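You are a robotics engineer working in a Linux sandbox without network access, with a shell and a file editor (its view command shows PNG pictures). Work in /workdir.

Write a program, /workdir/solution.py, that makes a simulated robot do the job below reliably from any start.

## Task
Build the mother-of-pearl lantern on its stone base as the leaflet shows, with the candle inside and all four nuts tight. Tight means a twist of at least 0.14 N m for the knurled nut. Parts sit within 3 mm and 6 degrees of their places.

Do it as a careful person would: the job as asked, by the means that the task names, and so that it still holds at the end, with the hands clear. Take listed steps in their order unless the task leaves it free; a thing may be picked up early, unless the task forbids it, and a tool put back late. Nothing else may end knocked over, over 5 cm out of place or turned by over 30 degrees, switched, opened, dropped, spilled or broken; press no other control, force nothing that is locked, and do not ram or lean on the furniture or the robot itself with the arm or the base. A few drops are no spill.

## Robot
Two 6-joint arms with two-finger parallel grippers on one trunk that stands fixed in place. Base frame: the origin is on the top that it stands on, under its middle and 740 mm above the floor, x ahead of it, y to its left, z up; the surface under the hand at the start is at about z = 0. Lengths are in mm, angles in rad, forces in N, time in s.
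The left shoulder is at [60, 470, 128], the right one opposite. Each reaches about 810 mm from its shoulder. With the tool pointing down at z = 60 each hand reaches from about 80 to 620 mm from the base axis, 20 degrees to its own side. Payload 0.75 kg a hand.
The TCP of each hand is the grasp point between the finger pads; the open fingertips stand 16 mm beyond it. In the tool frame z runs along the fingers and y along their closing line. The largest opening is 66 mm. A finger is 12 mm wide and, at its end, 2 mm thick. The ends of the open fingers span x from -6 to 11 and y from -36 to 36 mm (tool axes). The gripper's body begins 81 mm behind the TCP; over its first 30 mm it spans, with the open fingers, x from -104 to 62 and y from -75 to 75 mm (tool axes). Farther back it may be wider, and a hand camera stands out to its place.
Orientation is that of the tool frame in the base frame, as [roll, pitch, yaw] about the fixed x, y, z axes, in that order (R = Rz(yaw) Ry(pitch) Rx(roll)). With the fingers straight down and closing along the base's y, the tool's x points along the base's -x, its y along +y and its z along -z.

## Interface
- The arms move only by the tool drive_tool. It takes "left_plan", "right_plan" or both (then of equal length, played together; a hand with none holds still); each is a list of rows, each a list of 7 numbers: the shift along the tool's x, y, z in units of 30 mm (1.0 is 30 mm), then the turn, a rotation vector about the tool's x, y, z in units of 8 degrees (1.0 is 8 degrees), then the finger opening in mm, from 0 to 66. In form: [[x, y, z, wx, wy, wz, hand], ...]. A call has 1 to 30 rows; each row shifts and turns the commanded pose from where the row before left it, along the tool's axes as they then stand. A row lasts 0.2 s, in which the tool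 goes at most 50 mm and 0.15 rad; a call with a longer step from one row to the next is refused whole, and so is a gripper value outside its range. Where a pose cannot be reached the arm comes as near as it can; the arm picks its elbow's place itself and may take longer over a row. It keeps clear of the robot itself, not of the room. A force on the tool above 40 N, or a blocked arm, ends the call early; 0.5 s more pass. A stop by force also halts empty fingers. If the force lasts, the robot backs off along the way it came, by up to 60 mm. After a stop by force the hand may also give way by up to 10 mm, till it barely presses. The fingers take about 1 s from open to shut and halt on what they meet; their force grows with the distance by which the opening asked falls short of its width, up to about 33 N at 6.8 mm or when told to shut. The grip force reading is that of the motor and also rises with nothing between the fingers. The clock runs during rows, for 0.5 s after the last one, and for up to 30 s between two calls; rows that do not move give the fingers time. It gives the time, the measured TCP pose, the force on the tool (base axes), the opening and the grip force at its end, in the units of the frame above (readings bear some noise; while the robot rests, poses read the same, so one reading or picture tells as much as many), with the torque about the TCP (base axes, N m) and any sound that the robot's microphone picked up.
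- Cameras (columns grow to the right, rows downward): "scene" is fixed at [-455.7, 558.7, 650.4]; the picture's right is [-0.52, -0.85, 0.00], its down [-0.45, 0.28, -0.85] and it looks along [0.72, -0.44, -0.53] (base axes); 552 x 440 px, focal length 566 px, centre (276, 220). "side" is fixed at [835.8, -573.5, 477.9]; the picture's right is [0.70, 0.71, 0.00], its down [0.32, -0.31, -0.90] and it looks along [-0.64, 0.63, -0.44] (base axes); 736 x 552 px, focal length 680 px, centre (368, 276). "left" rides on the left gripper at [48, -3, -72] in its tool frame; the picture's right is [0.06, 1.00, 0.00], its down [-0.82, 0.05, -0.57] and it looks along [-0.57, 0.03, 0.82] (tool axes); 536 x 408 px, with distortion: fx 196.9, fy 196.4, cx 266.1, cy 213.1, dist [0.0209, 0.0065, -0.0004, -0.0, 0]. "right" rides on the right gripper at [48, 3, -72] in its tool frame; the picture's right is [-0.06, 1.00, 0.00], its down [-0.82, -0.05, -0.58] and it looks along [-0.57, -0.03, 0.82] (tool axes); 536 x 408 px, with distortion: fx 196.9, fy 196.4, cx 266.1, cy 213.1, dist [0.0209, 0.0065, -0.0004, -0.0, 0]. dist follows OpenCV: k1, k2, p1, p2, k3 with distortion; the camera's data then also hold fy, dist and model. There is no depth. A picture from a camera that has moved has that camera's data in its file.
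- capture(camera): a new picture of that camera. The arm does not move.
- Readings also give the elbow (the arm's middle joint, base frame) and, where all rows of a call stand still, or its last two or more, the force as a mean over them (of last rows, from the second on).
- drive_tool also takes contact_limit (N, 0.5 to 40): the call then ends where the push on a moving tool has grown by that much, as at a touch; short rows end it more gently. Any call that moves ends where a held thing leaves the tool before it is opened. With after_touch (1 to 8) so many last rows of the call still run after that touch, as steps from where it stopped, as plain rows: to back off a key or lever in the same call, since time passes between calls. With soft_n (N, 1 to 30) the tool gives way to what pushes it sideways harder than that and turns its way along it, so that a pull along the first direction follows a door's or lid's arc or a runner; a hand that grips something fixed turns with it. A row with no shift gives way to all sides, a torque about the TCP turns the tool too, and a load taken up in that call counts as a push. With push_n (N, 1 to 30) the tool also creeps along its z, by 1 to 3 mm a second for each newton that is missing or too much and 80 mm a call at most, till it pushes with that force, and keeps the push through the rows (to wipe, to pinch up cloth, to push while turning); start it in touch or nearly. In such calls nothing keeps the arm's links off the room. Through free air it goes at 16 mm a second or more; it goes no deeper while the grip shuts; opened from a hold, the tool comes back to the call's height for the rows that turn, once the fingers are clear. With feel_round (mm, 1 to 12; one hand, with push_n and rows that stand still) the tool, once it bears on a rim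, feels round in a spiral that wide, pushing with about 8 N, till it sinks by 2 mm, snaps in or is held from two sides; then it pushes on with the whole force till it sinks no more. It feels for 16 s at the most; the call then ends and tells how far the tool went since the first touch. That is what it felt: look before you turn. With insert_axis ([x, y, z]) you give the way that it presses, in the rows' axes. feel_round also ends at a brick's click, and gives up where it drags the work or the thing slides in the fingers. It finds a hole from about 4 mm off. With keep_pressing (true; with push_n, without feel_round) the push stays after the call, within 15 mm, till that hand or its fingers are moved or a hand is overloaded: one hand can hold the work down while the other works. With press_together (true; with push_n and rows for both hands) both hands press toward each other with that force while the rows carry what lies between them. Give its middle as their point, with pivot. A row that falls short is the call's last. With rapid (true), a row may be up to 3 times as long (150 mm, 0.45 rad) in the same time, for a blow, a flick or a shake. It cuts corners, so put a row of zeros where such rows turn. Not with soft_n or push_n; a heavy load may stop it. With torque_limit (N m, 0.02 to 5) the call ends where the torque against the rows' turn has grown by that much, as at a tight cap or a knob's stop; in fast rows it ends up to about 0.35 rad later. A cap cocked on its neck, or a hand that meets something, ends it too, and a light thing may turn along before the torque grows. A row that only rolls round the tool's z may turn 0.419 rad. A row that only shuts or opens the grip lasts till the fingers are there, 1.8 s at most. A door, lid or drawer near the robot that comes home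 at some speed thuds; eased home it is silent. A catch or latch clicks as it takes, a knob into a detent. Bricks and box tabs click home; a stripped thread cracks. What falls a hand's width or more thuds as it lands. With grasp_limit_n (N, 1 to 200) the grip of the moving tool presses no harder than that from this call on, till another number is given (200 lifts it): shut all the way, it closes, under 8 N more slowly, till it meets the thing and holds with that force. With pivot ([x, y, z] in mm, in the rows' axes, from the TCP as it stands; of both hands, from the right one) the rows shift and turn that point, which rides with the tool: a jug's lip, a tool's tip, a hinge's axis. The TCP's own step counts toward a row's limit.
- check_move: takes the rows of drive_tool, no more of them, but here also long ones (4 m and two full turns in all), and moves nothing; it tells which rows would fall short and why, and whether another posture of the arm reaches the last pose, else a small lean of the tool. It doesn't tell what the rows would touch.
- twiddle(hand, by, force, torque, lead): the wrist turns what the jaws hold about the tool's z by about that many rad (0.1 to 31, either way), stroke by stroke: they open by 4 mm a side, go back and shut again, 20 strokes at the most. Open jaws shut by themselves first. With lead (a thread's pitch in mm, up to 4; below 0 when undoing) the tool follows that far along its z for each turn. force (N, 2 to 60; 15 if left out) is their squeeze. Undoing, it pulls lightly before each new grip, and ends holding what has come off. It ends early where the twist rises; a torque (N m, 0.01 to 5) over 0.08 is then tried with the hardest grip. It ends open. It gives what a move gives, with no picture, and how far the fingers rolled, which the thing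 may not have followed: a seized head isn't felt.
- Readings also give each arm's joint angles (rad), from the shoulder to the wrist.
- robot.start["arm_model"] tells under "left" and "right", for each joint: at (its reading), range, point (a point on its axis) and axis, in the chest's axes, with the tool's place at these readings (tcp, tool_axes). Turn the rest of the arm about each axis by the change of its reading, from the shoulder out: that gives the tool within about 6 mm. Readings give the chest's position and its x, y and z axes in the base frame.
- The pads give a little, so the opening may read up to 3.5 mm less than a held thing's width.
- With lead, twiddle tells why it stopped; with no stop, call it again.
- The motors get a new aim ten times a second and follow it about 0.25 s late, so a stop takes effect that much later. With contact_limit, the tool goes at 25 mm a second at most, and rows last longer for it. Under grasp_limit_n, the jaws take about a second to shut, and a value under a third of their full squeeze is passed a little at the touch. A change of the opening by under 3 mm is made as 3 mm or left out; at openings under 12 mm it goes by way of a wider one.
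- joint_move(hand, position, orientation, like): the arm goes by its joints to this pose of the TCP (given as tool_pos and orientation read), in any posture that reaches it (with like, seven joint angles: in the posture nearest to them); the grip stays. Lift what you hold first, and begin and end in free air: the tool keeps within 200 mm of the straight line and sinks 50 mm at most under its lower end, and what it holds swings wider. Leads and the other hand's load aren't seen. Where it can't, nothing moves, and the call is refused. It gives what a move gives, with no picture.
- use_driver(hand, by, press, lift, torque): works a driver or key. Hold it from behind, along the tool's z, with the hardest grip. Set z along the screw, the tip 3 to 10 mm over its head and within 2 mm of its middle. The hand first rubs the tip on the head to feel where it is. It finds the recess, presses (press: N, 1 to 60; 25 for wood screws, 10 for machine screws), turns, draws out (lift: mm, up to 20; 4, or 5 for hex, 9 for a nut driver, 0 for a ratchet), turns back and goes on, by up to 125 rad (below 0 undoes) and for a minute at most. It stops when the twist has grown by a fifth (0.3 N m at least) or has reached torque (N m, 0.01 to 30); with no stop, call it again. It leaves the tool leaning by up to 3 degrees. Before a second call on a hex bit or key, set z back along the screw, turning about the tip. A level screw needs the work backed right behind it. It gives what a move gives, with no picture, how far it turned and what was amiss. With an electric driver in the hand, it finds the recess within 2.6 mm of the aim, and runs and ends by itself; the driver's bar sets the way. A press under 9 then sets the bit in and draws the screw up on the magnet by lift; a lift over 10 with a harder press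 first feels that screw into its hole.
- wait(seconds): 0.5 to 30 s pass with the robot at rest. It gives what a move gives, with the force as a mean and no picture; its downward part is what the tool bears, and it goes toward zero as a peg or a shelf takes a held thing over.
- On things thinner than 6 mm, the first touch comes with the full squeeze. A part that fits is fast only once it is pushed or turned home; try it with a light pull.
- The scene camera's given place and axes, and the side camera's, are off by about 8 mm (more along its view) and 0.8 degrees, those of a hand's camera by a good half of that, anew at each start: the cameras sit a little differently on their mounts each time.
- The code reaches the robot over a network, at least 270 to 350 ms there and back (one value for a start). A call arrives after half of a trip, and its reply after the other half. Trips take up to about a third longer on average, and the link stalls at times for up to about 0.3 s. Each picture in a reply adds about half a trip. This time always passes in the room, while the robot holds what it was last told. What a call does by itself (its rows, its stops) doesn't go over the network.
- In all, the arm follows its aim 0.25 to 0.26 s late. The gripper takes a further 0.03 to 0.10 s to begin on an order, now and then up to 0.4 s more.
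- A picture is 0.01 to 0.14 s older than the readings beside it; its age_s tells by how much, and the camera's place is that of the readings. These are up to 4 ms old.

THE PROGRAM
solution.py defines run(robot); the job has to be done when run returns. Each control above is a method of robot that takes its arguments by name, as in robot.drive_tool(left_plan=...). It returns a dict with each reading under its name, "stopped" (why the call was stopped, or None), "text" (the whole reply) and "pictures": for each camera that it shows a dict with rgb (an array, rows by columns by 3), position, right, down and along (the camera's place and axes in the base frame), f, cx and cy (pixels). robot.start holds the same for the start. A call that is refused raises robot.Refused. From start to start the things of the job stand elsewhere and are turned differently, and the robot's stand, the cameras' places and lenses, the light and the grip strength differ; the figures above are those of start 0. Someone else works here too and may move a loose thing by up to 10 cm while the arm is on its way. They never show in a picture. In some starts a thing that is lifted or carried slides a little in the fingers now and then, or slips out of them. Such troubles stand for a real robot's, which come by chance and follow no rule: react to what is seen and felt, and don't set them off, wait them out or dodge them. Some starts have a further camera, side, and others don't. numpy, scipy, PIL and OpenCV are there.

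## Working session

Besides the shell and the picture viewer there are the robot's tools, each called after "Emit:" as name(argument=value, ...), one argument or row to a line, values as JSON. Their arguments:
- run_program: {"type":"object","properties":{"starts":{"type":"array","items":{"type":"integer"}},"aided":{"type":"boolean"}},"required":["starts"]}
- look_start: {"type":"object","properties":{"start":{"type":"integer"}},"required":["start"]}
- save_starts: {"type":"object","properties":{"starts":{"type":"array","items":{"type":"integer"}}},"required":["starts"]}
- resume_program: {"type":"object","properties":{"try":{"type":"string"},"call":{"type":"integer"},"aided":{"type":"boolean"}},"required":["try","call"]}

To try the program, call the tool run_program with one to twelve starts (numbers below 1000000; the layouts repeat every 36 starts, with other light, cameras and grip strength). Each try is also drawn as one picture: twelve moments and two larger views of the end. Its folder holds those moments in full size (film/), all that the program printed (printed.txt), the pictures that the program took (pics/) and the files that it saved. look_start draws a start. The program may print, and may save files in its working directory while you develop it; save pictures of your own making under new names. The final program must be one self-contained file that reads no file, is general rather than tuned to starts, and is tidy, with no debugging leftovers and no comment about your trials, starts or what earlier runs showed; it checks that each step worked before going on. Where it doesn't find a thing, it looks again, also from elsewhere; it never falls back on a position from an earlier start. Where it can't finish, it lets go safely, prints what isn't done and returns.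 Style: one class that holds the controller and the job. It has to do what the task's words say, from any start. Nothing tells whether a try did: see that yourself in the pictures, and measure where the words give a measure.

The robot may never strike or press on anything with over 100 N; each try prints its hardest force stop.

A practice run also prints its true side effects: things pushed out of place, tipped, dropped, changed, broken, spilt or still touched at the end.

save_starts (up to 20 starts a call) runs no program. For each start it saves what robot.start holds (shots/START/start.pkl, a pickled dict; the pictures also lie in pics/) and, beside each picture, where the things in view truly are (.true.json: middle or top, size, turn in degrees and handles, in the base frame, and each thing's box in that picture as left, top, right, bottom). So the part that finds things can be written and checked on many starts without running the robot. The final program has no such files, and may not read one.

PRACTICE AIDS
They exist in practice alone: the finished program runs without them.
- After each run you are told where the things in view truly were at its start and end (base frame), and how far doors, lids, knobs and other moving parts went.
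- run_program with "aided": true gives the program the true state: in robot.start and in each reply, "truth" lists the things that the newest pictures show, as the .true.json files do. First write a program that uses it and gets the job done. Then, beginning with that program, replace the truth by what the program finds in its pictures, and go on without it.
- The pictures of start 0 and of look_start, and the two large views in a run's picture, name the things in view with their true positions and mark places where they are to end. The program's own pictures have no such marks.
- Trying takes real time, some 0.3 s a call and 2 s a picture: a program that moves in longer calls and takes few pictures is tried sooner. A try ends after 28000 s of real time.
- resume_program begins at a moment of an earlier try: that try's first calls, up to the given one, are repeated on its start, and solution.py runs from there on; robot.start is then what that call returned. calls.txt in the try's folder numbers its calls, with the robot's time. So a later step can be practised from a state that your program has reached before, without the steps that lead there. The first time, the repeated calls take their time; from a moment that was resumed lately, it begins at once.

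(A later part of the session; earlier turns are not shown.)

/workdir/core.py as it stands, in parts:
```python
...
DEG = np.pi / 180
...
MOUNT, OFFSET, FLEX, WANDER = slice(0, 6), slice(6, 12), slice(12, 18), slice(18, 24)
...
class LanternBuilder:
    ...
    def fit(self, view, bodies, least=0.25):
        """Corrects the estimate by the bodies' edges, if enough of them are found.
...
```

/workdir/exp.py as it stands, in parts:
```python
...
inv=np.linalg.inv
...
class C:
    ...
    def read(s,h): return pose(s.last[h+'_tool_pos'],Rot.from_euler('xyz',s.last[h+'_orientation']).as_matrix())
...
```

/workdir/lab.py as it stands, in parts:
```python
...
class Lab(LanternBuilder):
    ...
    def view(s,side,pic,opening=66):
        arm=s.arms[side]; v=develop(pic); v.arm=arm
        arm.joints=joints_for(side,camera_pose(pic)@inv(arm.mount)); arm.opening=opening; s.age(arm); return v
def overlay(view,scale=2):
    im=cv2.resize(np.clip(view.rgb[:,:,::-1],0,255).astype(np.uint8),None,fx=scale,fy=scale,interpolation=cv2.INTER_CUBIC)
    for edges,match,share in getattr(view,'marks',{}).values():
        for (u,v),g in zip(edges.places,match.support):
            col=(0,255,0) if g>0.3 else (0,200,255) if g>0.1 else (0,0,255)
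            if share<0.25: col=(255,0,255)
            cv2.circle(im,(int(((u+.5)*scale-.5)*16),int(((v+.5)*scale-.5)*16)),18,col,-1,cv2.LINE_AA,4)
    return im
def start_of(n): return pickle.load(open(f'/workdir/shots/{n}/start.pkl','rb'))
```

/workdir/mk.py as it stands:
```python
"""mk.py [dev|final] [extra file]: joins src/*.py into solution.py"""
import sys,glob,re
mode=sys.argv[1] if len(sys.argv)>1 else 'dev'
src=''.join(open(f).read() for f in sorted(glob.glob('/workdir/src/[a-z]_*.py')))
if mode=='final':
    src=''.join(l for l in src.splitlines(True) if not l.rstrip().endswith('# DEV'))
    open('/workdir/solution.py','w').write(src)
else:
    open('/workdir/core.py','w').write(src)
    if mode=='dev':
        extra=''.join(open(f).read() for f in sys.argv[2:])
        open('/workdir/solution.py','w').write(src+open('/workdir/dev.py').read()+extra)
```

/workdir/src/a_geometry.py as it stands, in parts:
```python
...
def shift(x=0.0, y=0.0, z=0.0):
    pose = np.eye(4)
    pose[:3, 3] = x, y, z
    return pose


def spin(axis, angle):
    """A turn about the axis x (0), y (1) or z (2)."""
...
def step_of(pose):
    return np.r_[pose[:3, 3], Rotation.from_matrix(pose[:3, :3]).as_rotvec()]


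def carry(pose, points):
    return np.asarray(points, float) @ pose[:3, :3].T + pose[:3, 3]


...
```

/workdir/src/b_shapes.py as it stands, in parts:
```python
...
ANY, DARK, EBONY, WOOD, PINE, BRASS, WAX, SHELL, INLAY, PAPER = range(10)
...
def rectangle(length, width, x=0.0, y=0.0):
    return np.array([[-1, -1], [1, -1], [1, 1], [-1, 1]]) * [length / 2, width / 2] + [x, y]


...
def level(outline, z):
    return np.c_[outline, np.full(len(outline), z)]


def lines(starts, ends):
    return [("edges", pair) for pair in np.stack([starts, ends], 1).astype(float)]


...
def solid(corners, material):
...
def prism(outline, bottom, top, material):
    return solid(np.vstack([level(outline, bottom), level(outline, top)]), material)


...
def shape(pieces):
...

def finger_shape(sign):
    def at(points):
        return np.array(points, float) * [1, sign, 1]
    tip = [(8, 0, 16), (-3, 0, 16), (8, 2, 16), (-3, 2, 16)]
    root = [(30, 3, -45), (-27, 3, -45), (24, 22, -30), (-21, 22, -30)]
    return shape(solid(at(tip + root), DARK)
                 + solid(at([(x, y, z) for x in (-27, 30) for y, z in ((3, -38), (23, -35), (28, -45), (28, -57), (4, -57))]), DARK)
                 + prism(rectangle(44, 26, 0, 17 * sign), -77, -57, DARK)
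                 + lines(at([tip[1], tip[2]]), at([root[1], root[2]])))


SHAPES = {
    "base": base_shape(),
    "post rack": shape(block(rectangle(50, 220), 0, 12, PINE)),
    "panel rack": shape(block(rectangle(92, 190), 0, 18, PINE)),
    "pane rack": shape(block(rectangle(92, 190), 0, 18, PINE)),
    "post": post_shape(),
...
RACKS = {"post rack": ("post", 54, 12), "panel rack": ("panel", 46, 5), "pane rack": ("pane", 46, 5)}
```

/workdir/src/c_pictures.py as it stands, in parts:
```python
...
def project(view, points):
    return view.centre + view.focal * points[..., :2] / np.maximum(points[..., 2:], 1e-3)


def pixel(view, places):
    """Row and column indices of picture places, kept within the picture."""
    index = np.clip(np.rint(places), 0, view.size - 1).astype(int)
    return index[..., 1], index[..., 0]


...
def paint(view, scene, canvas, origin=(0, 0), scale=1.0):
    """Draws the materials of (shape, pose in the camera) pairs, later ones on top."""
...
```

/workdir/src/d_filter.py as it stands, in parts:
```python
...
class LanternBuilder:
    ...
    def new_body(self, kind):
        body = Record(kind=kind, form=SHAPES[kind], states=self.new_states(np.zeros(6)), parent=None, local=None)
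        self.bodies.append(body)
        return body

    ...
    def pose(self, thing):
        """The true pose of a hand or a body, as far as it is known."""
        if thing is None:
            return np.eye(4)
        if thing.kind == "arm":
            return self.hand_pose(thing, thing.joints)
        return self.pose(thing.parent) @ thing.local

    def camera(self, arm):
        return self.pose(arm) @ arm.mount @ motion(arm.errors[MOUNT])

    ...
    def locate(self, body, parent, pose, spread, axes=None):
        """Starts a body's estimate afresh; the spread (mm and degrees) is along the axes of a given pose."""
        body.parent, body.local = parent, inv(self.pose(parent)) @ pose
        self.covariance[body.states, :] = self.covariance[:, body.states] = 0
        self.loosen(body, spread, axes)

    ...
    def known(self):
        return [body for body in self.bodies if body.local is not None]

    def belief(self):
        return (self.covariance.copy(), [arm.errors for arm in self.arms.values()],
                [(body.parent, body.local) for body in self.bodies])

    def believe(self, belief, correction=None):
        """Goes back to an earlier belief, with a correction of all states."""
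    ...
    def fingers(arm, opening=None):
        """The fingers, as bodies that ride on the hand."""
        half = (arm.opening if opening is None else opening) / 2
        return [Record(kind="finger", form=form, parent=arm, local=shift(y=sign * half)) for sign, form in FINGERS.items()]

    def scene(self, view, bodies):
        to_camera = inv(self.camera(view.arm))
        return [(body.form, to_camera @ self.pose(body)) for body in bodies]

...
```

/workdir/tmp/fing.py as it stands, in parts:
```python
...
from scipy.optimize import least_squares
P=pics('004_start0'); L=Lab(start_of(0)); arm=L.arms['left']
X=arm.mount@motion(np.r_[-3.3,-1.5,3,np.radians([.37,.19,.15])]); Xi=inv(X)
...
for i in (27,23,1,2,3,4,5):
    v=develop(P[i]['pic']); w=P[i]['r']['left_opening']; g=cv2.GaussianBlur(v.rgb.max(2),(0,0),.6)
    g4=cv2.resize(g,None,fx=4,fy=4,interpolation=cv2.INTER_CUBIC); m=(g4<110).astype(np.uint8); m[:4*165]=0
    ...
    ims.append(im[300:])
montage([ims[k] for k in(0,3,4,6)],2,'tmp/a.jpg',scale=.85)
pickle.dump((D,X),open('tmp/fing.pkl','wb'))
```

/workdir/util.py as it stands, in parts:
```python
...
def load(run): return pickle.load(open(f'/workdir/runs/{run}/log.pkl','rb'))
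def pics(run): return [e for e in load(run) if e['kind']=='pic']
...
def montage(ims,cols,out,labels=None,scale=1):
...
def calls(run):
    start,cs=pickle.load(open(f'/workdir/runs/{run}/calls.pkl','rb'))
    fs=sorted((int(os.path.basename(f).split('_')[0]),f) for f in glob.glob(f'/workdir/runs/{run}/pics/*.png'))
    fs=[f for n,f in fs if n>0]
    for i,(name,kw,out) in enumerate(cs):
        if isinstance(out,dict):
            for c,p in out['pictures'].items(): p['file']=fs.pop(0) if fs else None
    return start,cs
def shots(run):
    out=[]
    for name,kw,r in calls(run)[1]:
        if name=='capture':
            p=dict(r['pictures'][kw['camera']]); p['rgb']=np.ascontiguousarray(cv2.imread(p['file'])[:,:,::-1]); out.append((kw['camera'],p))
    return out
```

```bash
cd /workdir && python - <<'E'
s=open('src/b_shapes.py').read()
a=s.index('def finger_shape'); b=s.index('SHAPES = {')
s=s[:a]+'''def finger_shape(sign):
    outer, inner = [(7.6, 3.2, 16), (17.8, 23.3, -33)], [(-1.1, -0.3, 16), (-20.7, 5.25, -35)]
    blade = outer + inner + [(-1.5, 3.2, 16), (-13, 23.3, -33), (7.6, -0.3, 16), (26, 5.25, -35)]
    knuckle = [(x, y, z) for y, z, xs in ((5.3, -35, (-21, 26)), (23, -33, (-16, 19)), (28, -43, (-22, 24)),
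                                          (28, -57, (-24, 26)), (7, -57, (-27, 30)), (6.5, -45, (-27, 30))) for x in xs]
    outer, inner, blade, knuckle = (np.array(points) * [1, sign, 1] for points in (outer, inner, blade, knuckle))
    return shape(solid(blade, DARK) + solid(knuckle, DARK) + prism(rectangle(44, 22, 0, 18 * sign), -77, -57, DARK)
                 + lines([outer[0], inner[0]], [outer.mean(0), inner[1]]))


'''+s[b:]
open('src/b_shapes.py','w').write(s)
E
python mk.py core; cat > tmp/t1.py <<'E'
import sys; sys.path.insert(0,'/workdir')
from lab import *
P=pics('004_start0'); L=Lab(start_of(0))
def put(kind,x,y,yaw,z=0):
    b=L.new_body(kind); L.locate(b,None,shift(x,y,z)@spin(2,yaw*DEG),[5,5,0,0,0,0 if kind in('cup','candle','cowl','nut') else 2]); g=[b]
    if kind in RACKS:
        k,pitch,h=RACKS[kind]
        for i in range(4):
            c=L.new_body(k); L.locate(c,b,L.pose(b)@shift(0,pitch*(i-1.5),h),[.5,.5,0,0,0,.5]); g.append(c)
    return g
G=[put('base',326,-3,0),put('post rack',291,278,-1.4),put('panel rack',380,235,0),put('pane rack',374.5,-197,-3.7),put('frame',232,-315,-79,14),put('cup',158,177,0),put('candle',370,475,0),put('cowl',118,323,0)]
V={}; t=time.time()
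for i in list(range(6,33))+list(range(52,38,-1)):
    e=P[i]; v=L.view(e['cam'],e['pic'],e['r'][e['cam']+'_opening']); arm=v.arm
    sh=[L.fit(v,L.fingers(arm))]; w0=L.camera(arm)
    for g in G: sh.append(L.fit(v,g))
    d=step_of(inv(w0)@L.camera(arm))
    print(i,' '.join('  - ' if s is None else '%.2f'%s for s in sh),d[:3].round(1),np.degrees(d[3:]),(arm.errors[WANDER]*1e3).round(1)); V[i]=overlay(v)
print(time.time()-t)
for a in L.arms.values(): print(a.errors[:3],np.degrees(a.errors[3:18]),'\n',np.sqrt(np.diag(L.covariance)[a.states[:3]]),np.degrees(np.sqrt(np.diag(L.covariance)[a.states[3:18]])))
for g in G: print(g[0].kind,L.pose(g[0])[:3,3],np.degrees(step_of(L.pose(g[0]))[3:]),[step_of(c.local)[:2] for c in g[1:]])
montage([V[i] for i in (10,14,20,43)],2,'tmp/a.jpg',scale=.9)
E
python tmp/t1.py
```

```text
6 0.83 0.63 0.71 0.69 0.54   -    -    -    -  [-2.3 -1.7  0. ] [-0.03 -0.24 -1.7 ] [ 0. -0.  0. -0. -0. -0.]
7 0.87 0.72   -  0.63 0.57   -    -    -    -  [-0.   0.3  1.2] [ 0.07 -0.02 -0.04] [ 0.   0.1  0.  -0.3 -0.1 -0.3]
8 0.69 0.68 0.68 0.63 0.62   -    -    -    -  [ 0.5  0.5 -0.2] [-0.09 -0.13  0.23] [ 0.1 -0.1 -0.5  0.6 -0.8  0.5]
9 0.82 0.71   -    -  0.56 0.76   -    -    -  [ 0.  -0.3 -0. ] [ 0.12 -0.04 -0.08] [-0.3  0.2  0.2 -0.2  0.4  0.3]
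10 0.79 0.64   -    -  0.55 0.71   -    -    -  [-0.  -0.2  0.2] [-0.   -0.02  0.04] [-0.3  0.4  0.4 -0.1  0.1  0.8]
11 0.68 0.61   -    -  0.58 0.68   -    -    -  [-0.4  0.2  0.6] [-0.01 -0.06  0.01] [-0.9  0.6  0.5 -0.7 -0.1  1.2]
12 0.78 0.70   -    -  0.56 0.75   -    -    -  [-0.1  0.1 -0.2] [ 0.04  0.05 -0.1 ] [-0.2 -0.2  0.3 -0.2  0.9 -0.5]
13 0.94 0.75 0.67 0.61 0.58 0.80 0.67   -  0.84 [-0.3 -0.4 -0.1] [ 0.21 -0.07 -0.2 ] [ 0.3  0.   0.4 -0.2  1.4 -0.1]
14 0.94 0.76 0.58 0.62 0.65 0.84 0.65   -  0.77 [-0. -0.  0.] [ 0.07 -0.05 -0.02] [ 0.1  0.   0.5 -0.2  1.5  0.1]
15 0.82 0.71 0.64 0.60   -    -    -    -  0.56 [0.1 0.5 0.1] [ 0.04  0.01 -0.03] [ 0.2  0.4  0.4 -0.1  1.  -0.2]
16 0.88 0.72 0.62 0.61 0.51 0.71 0.64   -  0.71 [-0.2 -0.5  0.2] [ 0.12 -0.16 -0.02] [ 0.1  0.5  0.9 -0.3  1.3  1. ]
17 0.68 0.74 0.58 0.59   -    -  0.66   -  0.64 [-0.2 -0.1  0.3] [-0.09 -0.16  0.04] [-0.4  0.2  0.1 -0.4 -1.1  0.9]
18 0.74 0.78 0.51 0.56   -    -    -    -    -  [-0.8  0.3  0.1] [-0.02 -0.1  -0.07] [-0.3  0.4 -0.7 -0.4 -1.9  0.1]
19 0.85 0.79 0.53 0.56   -    -    -  0.42   -  [-0.2  0.   0.5] [-0.01 -0.04  0.04] [-0.   1.  -0.  -0.  -1.8  1.1]
20 0.81 0.71 0.59 0.63 0.56 0.69 0.57   -    -  [ 0.2 -0.5 -0.3] [ 0.11 -0.11  0.01] [ 0.7 -0.1  0.7  0.8  1.5  1.3]
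21 0.66 0.62 0.51 0.60 0.56 0.55   -    -    -  [-0.2 -0.2 -0.1] [ 0.09 -0.08 -0.14] [0.8 0.2 0.3 0.5 2.9 0. ]
22 0.56 0.45 0.47 0.61 0.43 0.43   -    -    -  [-0.5 -0.6  0.1] [ 0.13 -0.2  -0.05] [-0.1  0.7  0.4  1.4  1.7  0.5]
23 0.98   -  0.42 0.63   -    -    -  0.50   -  [-0.2 -0.4  0.1] [ 0.08  0.05 -0.01] [-0.3  0.6  0.5  0.8  0.2 -0.9]
24 0.84   -  0.38 0.33   -    -    -  0.48   -  [-0.2  0.2  0.1] [ 0.01  0.04 -0.07] [-0.3  0.4 -0.4  0.1  0.5 -1.6]
25 0.86 0.64 0.54 0.59 0.52 0.71 0.63   -  0.89 [-0.4  0.  -0. ] [-0.02 -0.07 -0.12] [-0.1 -0.2  0.1 -2.1  0.1 -1. ]
26 0.85 0.58 0.41 0.45 0.42 0.45 0.63   -    -  [-0.2  0.6  0.2] [-0.07 -0.14  0.08] [-0.6  0.4 -1.3 -2.  -0.4  1.5]
27 0.93 0.37 0.26   -  0.46 0.48 0.49   -    -  [-0.5  0.2 -0.1] [-0.03 -0.11 -0.01] [-1.3 -0.1 -0.9 -3.1 -0.3  1.8]
28 0.98   -  0.24   -    -    -  0.66   -    -  [-0.2  0.2 -0. ] [-0.06 -0.05 -0.03] [-0.7 -0.1 -0.7 -2.2 -0.5  0.8]
29 0.86 0.67 0.58 0.73   -    -  0.68   -  0.65 [-0.1  0.2 -0.5] [ 0.07  0.06 -0.03] [-0.6 -0.3 -1.4 -0.6  1.6 -1. ]
30 0.90   -  0.37   -    -    -  0.78   -  0.69 [-0.1  0.1 -0.6] [0.   0.01 0.07] [-0.9 -1.2 -1.3  0.   2.7 -0.6]
31 0.84 0.69 0.54 0.61 0.52 0.76 0.81   -    -  [ 0.  -0.   0.4] [-0.08  0.02 -0.08] [-0.   0.   0.1 -0.4 -1.4 -1. ]
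32 0.71 0.68   -    -  0.51 0.61   -    -    -  [-0.2  0.2  0.3] [-0.09 -0.06 -0.02] [-0.1  0.5 -0.5 -1.2 -2.   0. ]
52 0.63 0.63 0.50 0.47 0.67   -  0.58 0.42 0.53 [-1.4 -5.3  3.6] [-1.37  1.59 -4.47] [ 0.  -0.   0.  -0.  -0.  -0.1]
51 0.65 0.58 0.46 0.56 0.57   -  0.57 0.25   -  [-0.7  3.2 -0.1] [-0.31  0.29 -0.22] [ 0.4 -0.1 -0.2  0.3 -0.1 -0.9]
50 0.66 0.47 0.43 0.55 0.49   -    -    -    -  [ 0.  -0.4  0.7] [ 0.05  0.09 -0.04] [ 0.3  0.4  0.   0.2 -0.4 -0.2]
49 0.69 0.33 0.34 0.36 0.15   -  0.38   -    -  [-0.1  0.5  1. ] [-0.24 -0.09 -0.1 ] [ 0.2  0.4 -0.2 -0.1 -0.3  0. ]
48 0.70 0.62 0.50 0.52 0.56   -  0.40   -    -  [0.3 0.4 0.6] [ 0.02  0.1  -0.06] [ 0.6  1.  -0.6  0.4 -0.4 -0.7]
47 0.68 0.62 0.39 0.55 0.50   -  0.45   -    -  [-0.4  0.5 -0. ] [-0.08 -0.06 -0.04] [ 0.1  0.4 -0.9 -0.9 -0.4 -0.4]
46 0.55 0.52   -  0.49 0.53 0.45   -  0.23   -  [ 0.3  0.2 -0. ] [ 0.02 -0.16  0.05] [ 0.   0.2 -0.8 -0.9 -0.2  1.3]
45 0.73 0.42 0.29 0.33 0.46 0.28   -    -  0.28 [-0.8 -0.5 -0.3] [-0.01  0.03  0.1 ] [-0.6  0.7 -0.2 -0.2 -0.8  0.4]
44 0.78 0.55 0.49 0.56 0.54 0.53   -    -  0.29 [-0.3  0.1 -0.1] [ 0.16 -0.02 -0.04] [ 0.4  0.6 -0.4 -2.   0.5  1.2]
43 0.89 0.14   -    -  0.51   -    -    -    -  [ 0.3  0.6 -0.2] [-0.04 -0.01  0.16] [-0.4 -0.3 -1.2  0.5 -0.3  1.3]
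42 0.83 0.62   -    -  0.59 0.40   -    -    -  [ 0.3 -0.1  0.1] [-0.02 -0.13 -0.07] [ 0.2  0.5 -1.3 -0.8 -0.2  1.5]
41 0.60   -    -    -  0.44 0.58   -    -    -  [-0.   0.1 -0.4] [ 0.03 -0.05  0.05] [-0.2 -0.4 -0.6 -0.4  1.   0.9]
40 0.81 0.57   -    -  0.39 0.53   -    -    -  [ 0.5  0.8 -0.2] [0.02 0.07 0.01] [ 0.7 -0.1 -2.3  1.2  1.5 -0.2]
39 0.77 0.59   -    -  0.43 0.64   -    -    -  [-0.   0.5 -0.4] [-0.1  -0.02  0.04] [ 0.3 -0.5 -2.2  0.4  1.4  0.5]
3.6901443004608154
[-2.81 -1.38  2.68] [ 0.3   0.3   0.21  0.54  0.01 -0.42 -1.26  0.32 -0.84  0.    0.01  0.4   2.08 -3.78  0.  ] 
 [0.13 0.14 0.14] [0.03 0.06 0.07 0.03 0.06 0.2  0.03 0.05 0.1  0.   0.06 0.55 2.56 2.06 0.  ]
[ 2.35 -2.51  6.14] [ 0.03  0.78 -0.2   0.76  0.05 -0.23 -1.69 -0.88 -3.22  0.   -0.3   1.16  5.34 -2.62  0.  ] 
 [0.21 0.15 0.16] [0.04 0.1  0.1  0.03 0.09 0.2  0.05 0.05 0.15 0.   0.11 0.59 4.03 2.97 0.  ]
base [331.96  -0.58   0.  ] [0.   0.   0.07] []
post rack [292.08 277.91   0.  ] [ 0.   0.  -1.3] [array([  0.09, -81.61]), array([  0.09, -27.51]), array([-0.02, 26.67]), array([-0.14, 80.77])]
panel rack [381.53 234.88   0.  ] [0.   0.   0.19] [array([ -0.38, -69.6 ]), array([ -0.18, -23.65]), array([-0.1 , 23.34]), array([-0.58, 68.44])]
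pane rack [ 376.81 -197.41    0.  ] [ 0.    0.   -3.86] [array([ -0.15, -69.3 ]), array([ -0.27, -22.91]), array([-0.27, 22.96]), array([-0.31, 69.12])]
frame [ 234.48 -315.15   14.  ] [  0.     0.   -78.56] []
cup [158.86 175.78   0.  ] [0. 0. 0.] []
candle [370.99 475.53   0.  ] [0. 0. 0.] []
cowl [119.12 322.12   0.  ] [0. 0. 0.] []
```

View /workdir/tmp/a.jpg

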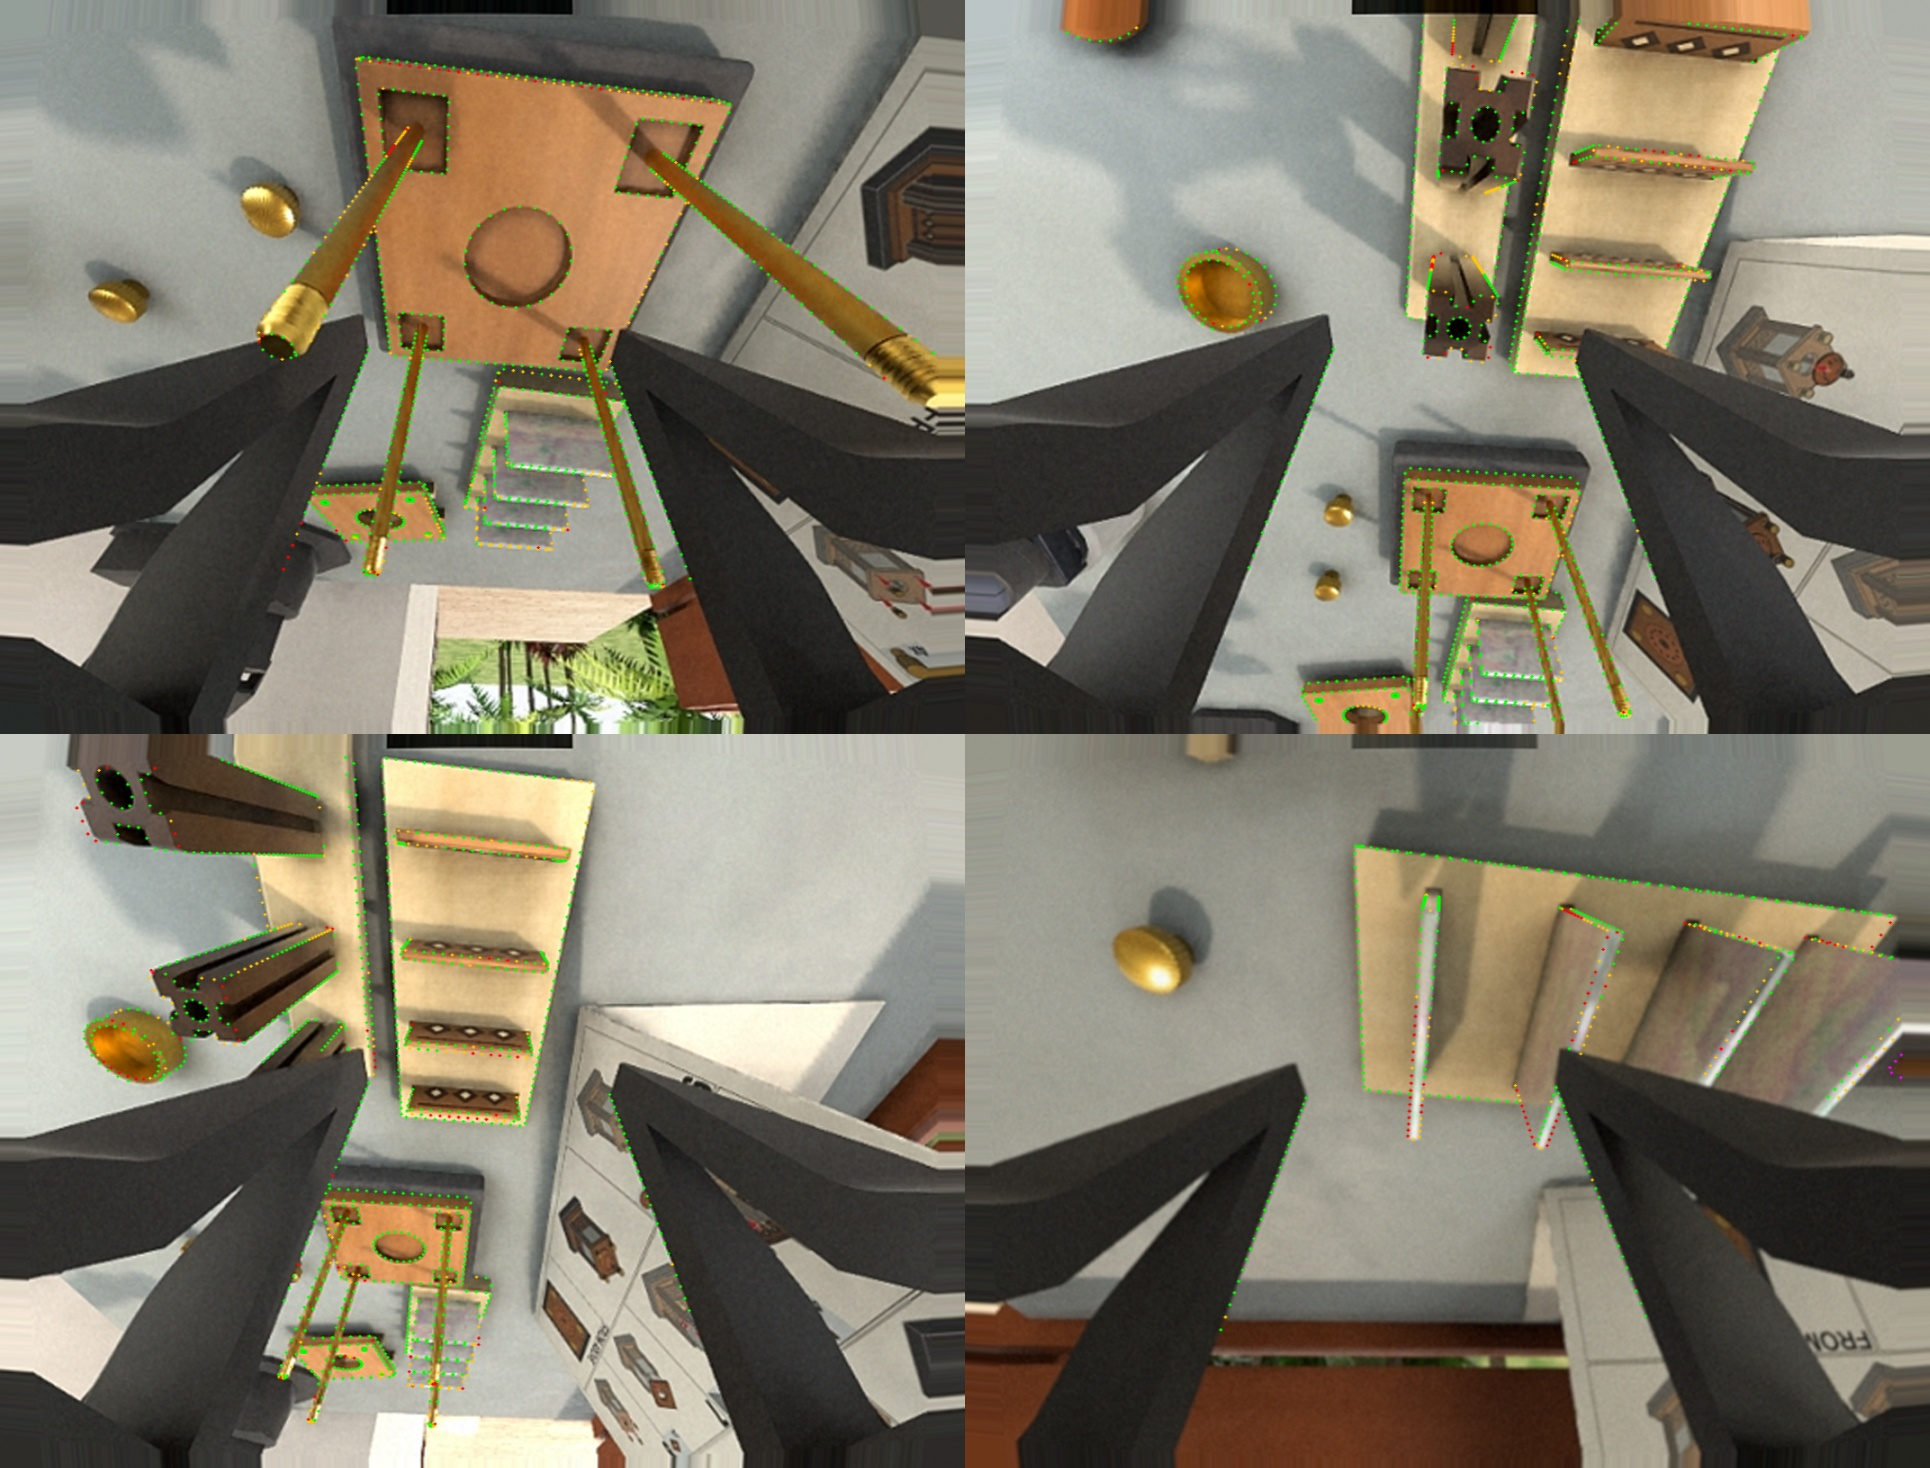

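```bash
cd /workdir && python - <<'E'
s=open('src/b_shapes.py').read()
s=s.replace("(7.6, -0.3, 16), (26, 5.25, -35)]","(7.6, -0.3, 16), (19, 5.25, -35)]").replace("(5.3, -35, (-21, 26)), (23, -33, (-16, 19)), (28, -43, (-22, 24))","(5.3, -35, (-21, 22)), (23, -33, (-16, 18)), (28, -43, (-22, 24))")
s+='''# How a thing is searched for: its telling material and the turn (degrees) after which it looks the same.
LOOKS = {"base": (WOOD, 90), "post rack": (PINE, 180), "panel rack": (PINE, 180), "pane rack": (PINE, 180),
         "frame": (WOOD, 90), "cowl": (WOOD, 0), "cup": (BRASS, 0), "candle": (WAX, 0), "nut": (BRASS, 0),
         "post": (EBONY, 90), "panel": (INLAY, 180), "pane": (SHELL, 180)}
RESTS = {kind: [shift()] for kind in SHAPES} | {"frame": [shift(z=14)]}

'''
open('src/b_shapes.py','w').write(s)
E
cat > src/e_seeing.py <<'E'
    def group(self, body):
        """A body with all that stands in it."""
        return [body] + [child for child in self.known() if child.parent is body]

    def unexplained(self, view):
        """At half size, how much each pixel that shows nothing known speaks for each material."""
        size = tuple(view.size // 2)
        taken = paint(view, self.scene(view, self.known() + self.fingers(view.arm)), np.zeros(size[::-1], np.uint8), 0.5, 0.5)
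        free = (cv2.dilate(taken, np.ones((3, 3))) == 0) & view.valid[::2, ::2]
        evidence = np.array([1.6 * cv2.resize(layer, size, interpolation=cv2.INTER_AREA) - 0.6 for layer in view.likeness])
        evidence[ANY] = 0
        return evidence * free

    def sightings(self, view, kind):
        """The poses on the table in which a kind of thing best explains what is left of a picture."""
        form, (material, period) = SHAPES[kind], LOOKS[kind]
        evidence, to_camera = self.unexplained(view), inv(self.camera(view.arm))
        margin = 60
        evidence = np.pad(evidence, ((0, 0), (margin, margin), (margin, margin)))
        members = [(form, shift())]
        if kind in RACKS:
            members += [(SHAPES[RACKS[kind][0]], slot) for slot in rack_slots(kind)]
        corners = np.vstack([carry(slot, member.corners) for member, slot in members])

        def rate(rest, x, y, yaw):
            pose = to_camera @ shift(x, y) @ spin(2, yaw) @ rest
            places = project(view, carry(pose, corners)) / 2 + margin
            (left, top), (right, bottom) = places.min(0).astype(int) - 3, places.max(0).astype(int) + 5
            if min(left, top) < 0 or bottom > evidence.shape[1] or right > evidence.shape[2]:
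                return -1.0
            drawn = paint(view, [(member, pose @ slot) for member, slot in members],
                          np.zeros((bottom - top, right - left), np.uint8), (np.array([left, top]) - margin) * 2 + 0.5, 0.5)
            window = evidence[:, top:bottom, left:right]
            around = (cv2.dilate(drawn, np.ones((5, 5))) > 0) & (drawn == 0)
            inside = np.take_along_axis(window, drawn[None], 0).sum() / max(np.count_nonzero(drawn), 1)
            return inside - 0.7 * np.maximum(window[material][around], 0).mean()

        def climb(rest, place):
            worth, stride = rate(rest, *place), np.array([grid / 2, grid / 2, 7 * DEG])
            for _ in range(24):
                tries = [place + sign * step for step in np.diag(stride)[:3 if turns(rest) else 2] for sign in (-1, 1)]
                rates = [rate(rest, *other) for other in tries]
                if max(rates) > worth:
                    worth, place = max(rates), tries[int(np.argmax(rates))]
                elif stride[0] < 2:
                    break
                else:
                    stride = stride / 2
            return worth, shift(*place[:2]) @ spin(2, place[2]) @ rest

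        def turns(rest):
            return period if abs(rest[2, 2]) > 0.99 else 360

        grid = float(np.clip(form.radius / 3, 7, 24))
        spots = np.mgrid[-20:700:grid, -720:720:grid].reshape(2, -1).T
        smooth = cv2.blur(np.maximum(evidence[material], 0), (int(grid / 2) | 1,) * 2)[margin:-margin, margin:-margin]
        found = []
        for rest in RESTS[kind]:
            centres = carry(to_camera, level(spots, carry(rest, form.centre)[2] * (0.5 if kind == "base" else 1)))
            places = project(view, centres)
            rows, columns = pixel(view, places)
            hints = smooth[rows // 2, columns // 2] * ((centres[:, 2] > 60) & (norm(centres, axis=1) < 650)
                                                       & (places > 0).all(1) & (places < view.size).all(1))
            seeds = [(x, y, yaw) for x, y in spots[hints > 0.3] for yaw in np.arange(0, turns(rest) + 1, 22.5)[:-1] * DEG
                     ] if turns(rest) else [(x, y, 0.0) for x, y in spots[hints > 0.3]]
            seeds = np.reshape(seeds, (-1, 3))
            rates = np.array([rate(rest, *seed) for seed in seeds])
            for _ in range(6):
                if len(seeds) and rates.max() > 0.05:
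                    seed = seeds[rates.argmax()]
                    found.append(climb(rest, seed))
                    rates[norm(seeds[:, :2] - seed[:2], axis=1) < 1.5 * grid] = -1
        return sorted(found, key=lambda sighting: -sighting[0])

    def stand(self, body, pose, spread, turn):
        """Notes a thing as standing on the table; a rack is taken to be full."""
        is_round = LOOKS[body.kind][1] == 0 and abs(pose[2, 2]) > 0.99
        self.locate(body, None, pose, [spread, spread, 0, 0, 0, 0 if is_round else turn])
        if body.kind in RACKS:
            for part, slot in zip(self.all(RACKS[body.kind][0]), rack_slots(body.kind)):
                self.locate(part, body, pose @ slot, [0.5, 0.5, 0, 0.3, 0.3, 0.5])

    def all(self, kind):
        return [body for body in self.bodies if body.kind == kind]

    def discover(self, view, body):
        """Tries to find a thing anywhere in a picture."""
        before = self.belief()
        for worth, pose in self.sightings(view, body.kind)[:3]:
            if worth > 0.42:
                self.stand(body, pose, 6, 4)
                share = self.fit(view, self.group(body), 0.3) or 0
                self.note("discover", body.kind, pose[:3, 3].round(), "worth %.2f share %.2f" % (worth, share))  # DEV
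                if share >= 0.3:
                    return True
                self.believe(before)
        return False

E
cat >> src/b_shapes.py <<'E'

def rack_slots(kind):
    _, pitch, foot = RACKS[kind]
    return [shift(0, pitch * (k - 1.5), foot) for k in range(4)]

E
python mk.py core; cat >> lab.py <<'E'
Lab.note=lambda s,*a: print('     ',*a) if s.verbose else None
def truth(n):
    T={}
    for f in glob.glob(f'/workdir/shots/{n%36}/pics/*.true.json'):
        for t in json.load(open(f))['things']: T[(t['name'],*t['centre'])]=t
    return list(T.values())
E
cat > tmp/t2.py <<'E'
import sys; sys.path.insert(0,'/workdir')
from lab import *
def go(run,verbose=False):
    start,_=calls(run); L=Lab(start); L.verbose=False
    for k in ['base','post rack','panel rack','pane rack','frame','cowl','cup','candle']+['nut','post','panel','pane']*4: L.new_body(k)
    V=[]
    for i,(c,p) in enumerate(shots(run)):
        v=L.view(c,p); L.fit(v,L.fingers(v.arm))
        for b in L.known():
            if b.parent is None: L.fit(v,L.group(b))
        for b in L.bodies:
            if b.local is None and b.kind not in('post','panel','pane'):
                t=time.time(); S=L.sightings(v,b.kind) if verbose else []
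                if S and S[0][0]>.25: print(i,b.kind,[(round(float(w),2),p[:2,3].round().tolist()) for w,p in S[:3]],'%.2fs'%(time.time()-t))
                ok=L.discover(v,b)
                if ok and verbose: print('   found')
        v.T=L.camera(v.arm); v.scene=L.scene(v,L.known()+L.fingers(v.arm)); V.append(v)
    return L,V
if __name__=='__main__':
    L,V=go(sys.argv[1],True)
    for b in L.known():
        if b.parent is None: print(b.kind,L.pose(b)[:3,3],np.degrees(step_of(L.pose(b))[5]).round(1))
    montage([overlay(V[i],1) for i in (0,1,2,3,4,6,9,10,11,12,13,15)],4,'tmp/a.jpg',scale=.85)
E
time python tmp/t2.py 009_start7
```

```text
0 base [(0.62, [322.0, -102.0])] 0.08s
   found
0 post rack [(0.31, [163.0, 90.0])] 0.08s
0 panel rack [(0.62, [325.0, 174.0])] 0.07s
   found
0 pane rack [(0.42, [52.0, 60.0]), (0.39, [433.0, -228.0]), (0.38, [404.0, -240.0])] 0.13s
0 cowl [(0.67, [539.0, -246.0]), (0.67, [539.0, -246.0]), (0.67, [539.0, -246.0])] 0.03s
1 post rack [(0.64, [151.0, 92.0])] 0.05s
   found
1 pane rack [(0.44, [358.0, -210.0]), (0.2, [296.0, -238.0]), (0.19, [298.0, -236.0])] 0.10s
1 cowl [(0.37, [558.0, -232.0]), (0.37, [558.0, -232.0]), (0.24, [516.0, 208.0])] 0.02s
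1 cup [(0.26, [138.0, 356.0]), (0.23, [139.0, 346.0])] 0.01s
1 nut [(0.91, [152.0, 351.0]), (0.91, [152.0, 351.0]), (0.91, [152.0, 351.0])] 0.03s
   found
1 nut [(0.27, [454.0, -282.0]), (0.19, [186.0, -186.0]), (0.15, [183.0, 264.0])] 0.02s
1 nut [(0.27, [454.0, -282.0]), (0.19, [186.0, -186.0]), (0.15, [183.0, 264.0])] 0.02s
1 nut [(0.27, [454.0, -282.0]), (0.19, [186.0, -186.0]), (0.15, [183.0, 264.0])] 0.02s
2 pane rack [(0.4, [376.0, -264.0]), (0.33, [298.0, -378.0]), (0.32, [386.0, -310.0])] 0.11s
2 cowl [(0.54, [558.0, -215.0]), (0.54, [558.0, -215.0]), (0.54, [558.0, -215.0])] 0.03s
3 pane rack [(0.59, [358.0, -255.0]), (0.39, [358.0, -208.0]), (0.29, [314.0, -228.0])] 0.10s
   found
3 cowl [(0.45, [519.0, 213.0]), (0.44, [542.0, -225.0]), (0.44, [542.0, -225.0])] 0.02s
   found
4 nut [(0.3, [454.0, -279.0]), (0.15, [684.0, -192.0]), (0.06, [540.0, -398.0])] 0.01s
4 nut [(0.3, [454.0, -279.0]), (0.15, [684.0, -192.0]), (0.06, [540.0, -398.0])] 0.01s
4 nut [(0.3, [454.0, -279.0]), (0.15, [684.0, -192.0]), (0.06, [540.0, -398.0])] 0.01s
6 frame [(0.52, [355.0, -550.0]), (0.52, [355.0, -550.0])] 0.04s
   found
7 nut [(0.36, [454.0, -277.0]), (0.18, [374.0, -442.0])] 0.01s
7 nut [(0.36, [454.0, -277.0]), (0.18, [374.0, -442.0])] 0.01s
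7 nut [(0.36, [454.0, -277.0]), (0.18, [374.0, -442.0])] 0.01s
8 nut [(0.31, [188.0, -188.0])] 0.01s
8 nut [(0.31, [188.0, -188.0])] 0.01s
8 nut [(0.31, [188.0, -188.0])] 0.01s
10 nut [(0.44, [188.0, 241.0]), (0.44, [188.0, 241.0]), (0.41, [195.0, 250.0])] 0.02s
10 nut [(0.44, [188.0, 241.0]), (0.44, [188.0, 241.0]), (0.41, [195.0, 250.0])] 0.02s
10 nut [(0.44, [188.0, 241.0]), (0.44, [188.0, 241.0]), (0.41, [195.0, 250.0])] 0.02s
11 cup [(0.69, [185.0, 254.0]), (0.69, [185.0, 254.0]), (0.69, [185.0, 254.0])] 0.02s
   found
base [ 331.25 -100.51    0.  ] -0.1
post rack [146.73  88.53   0.  ] 159.2
panel rack [313.72 174.69   0.  ] 4.9
pane rack [ 356.09 -252.99    0.  ] 1.1
frame [ 355.26 -550.68   14.  ] 20.7
cowl [516.47 213.9    0.  ] 0.0
cup [185.39 255.54   0.  ] 0.0
nut [149.2  354.33   0.  ] 0.0
real	0m6.296s
user	0m5.644s
sys	0m0.457s
```

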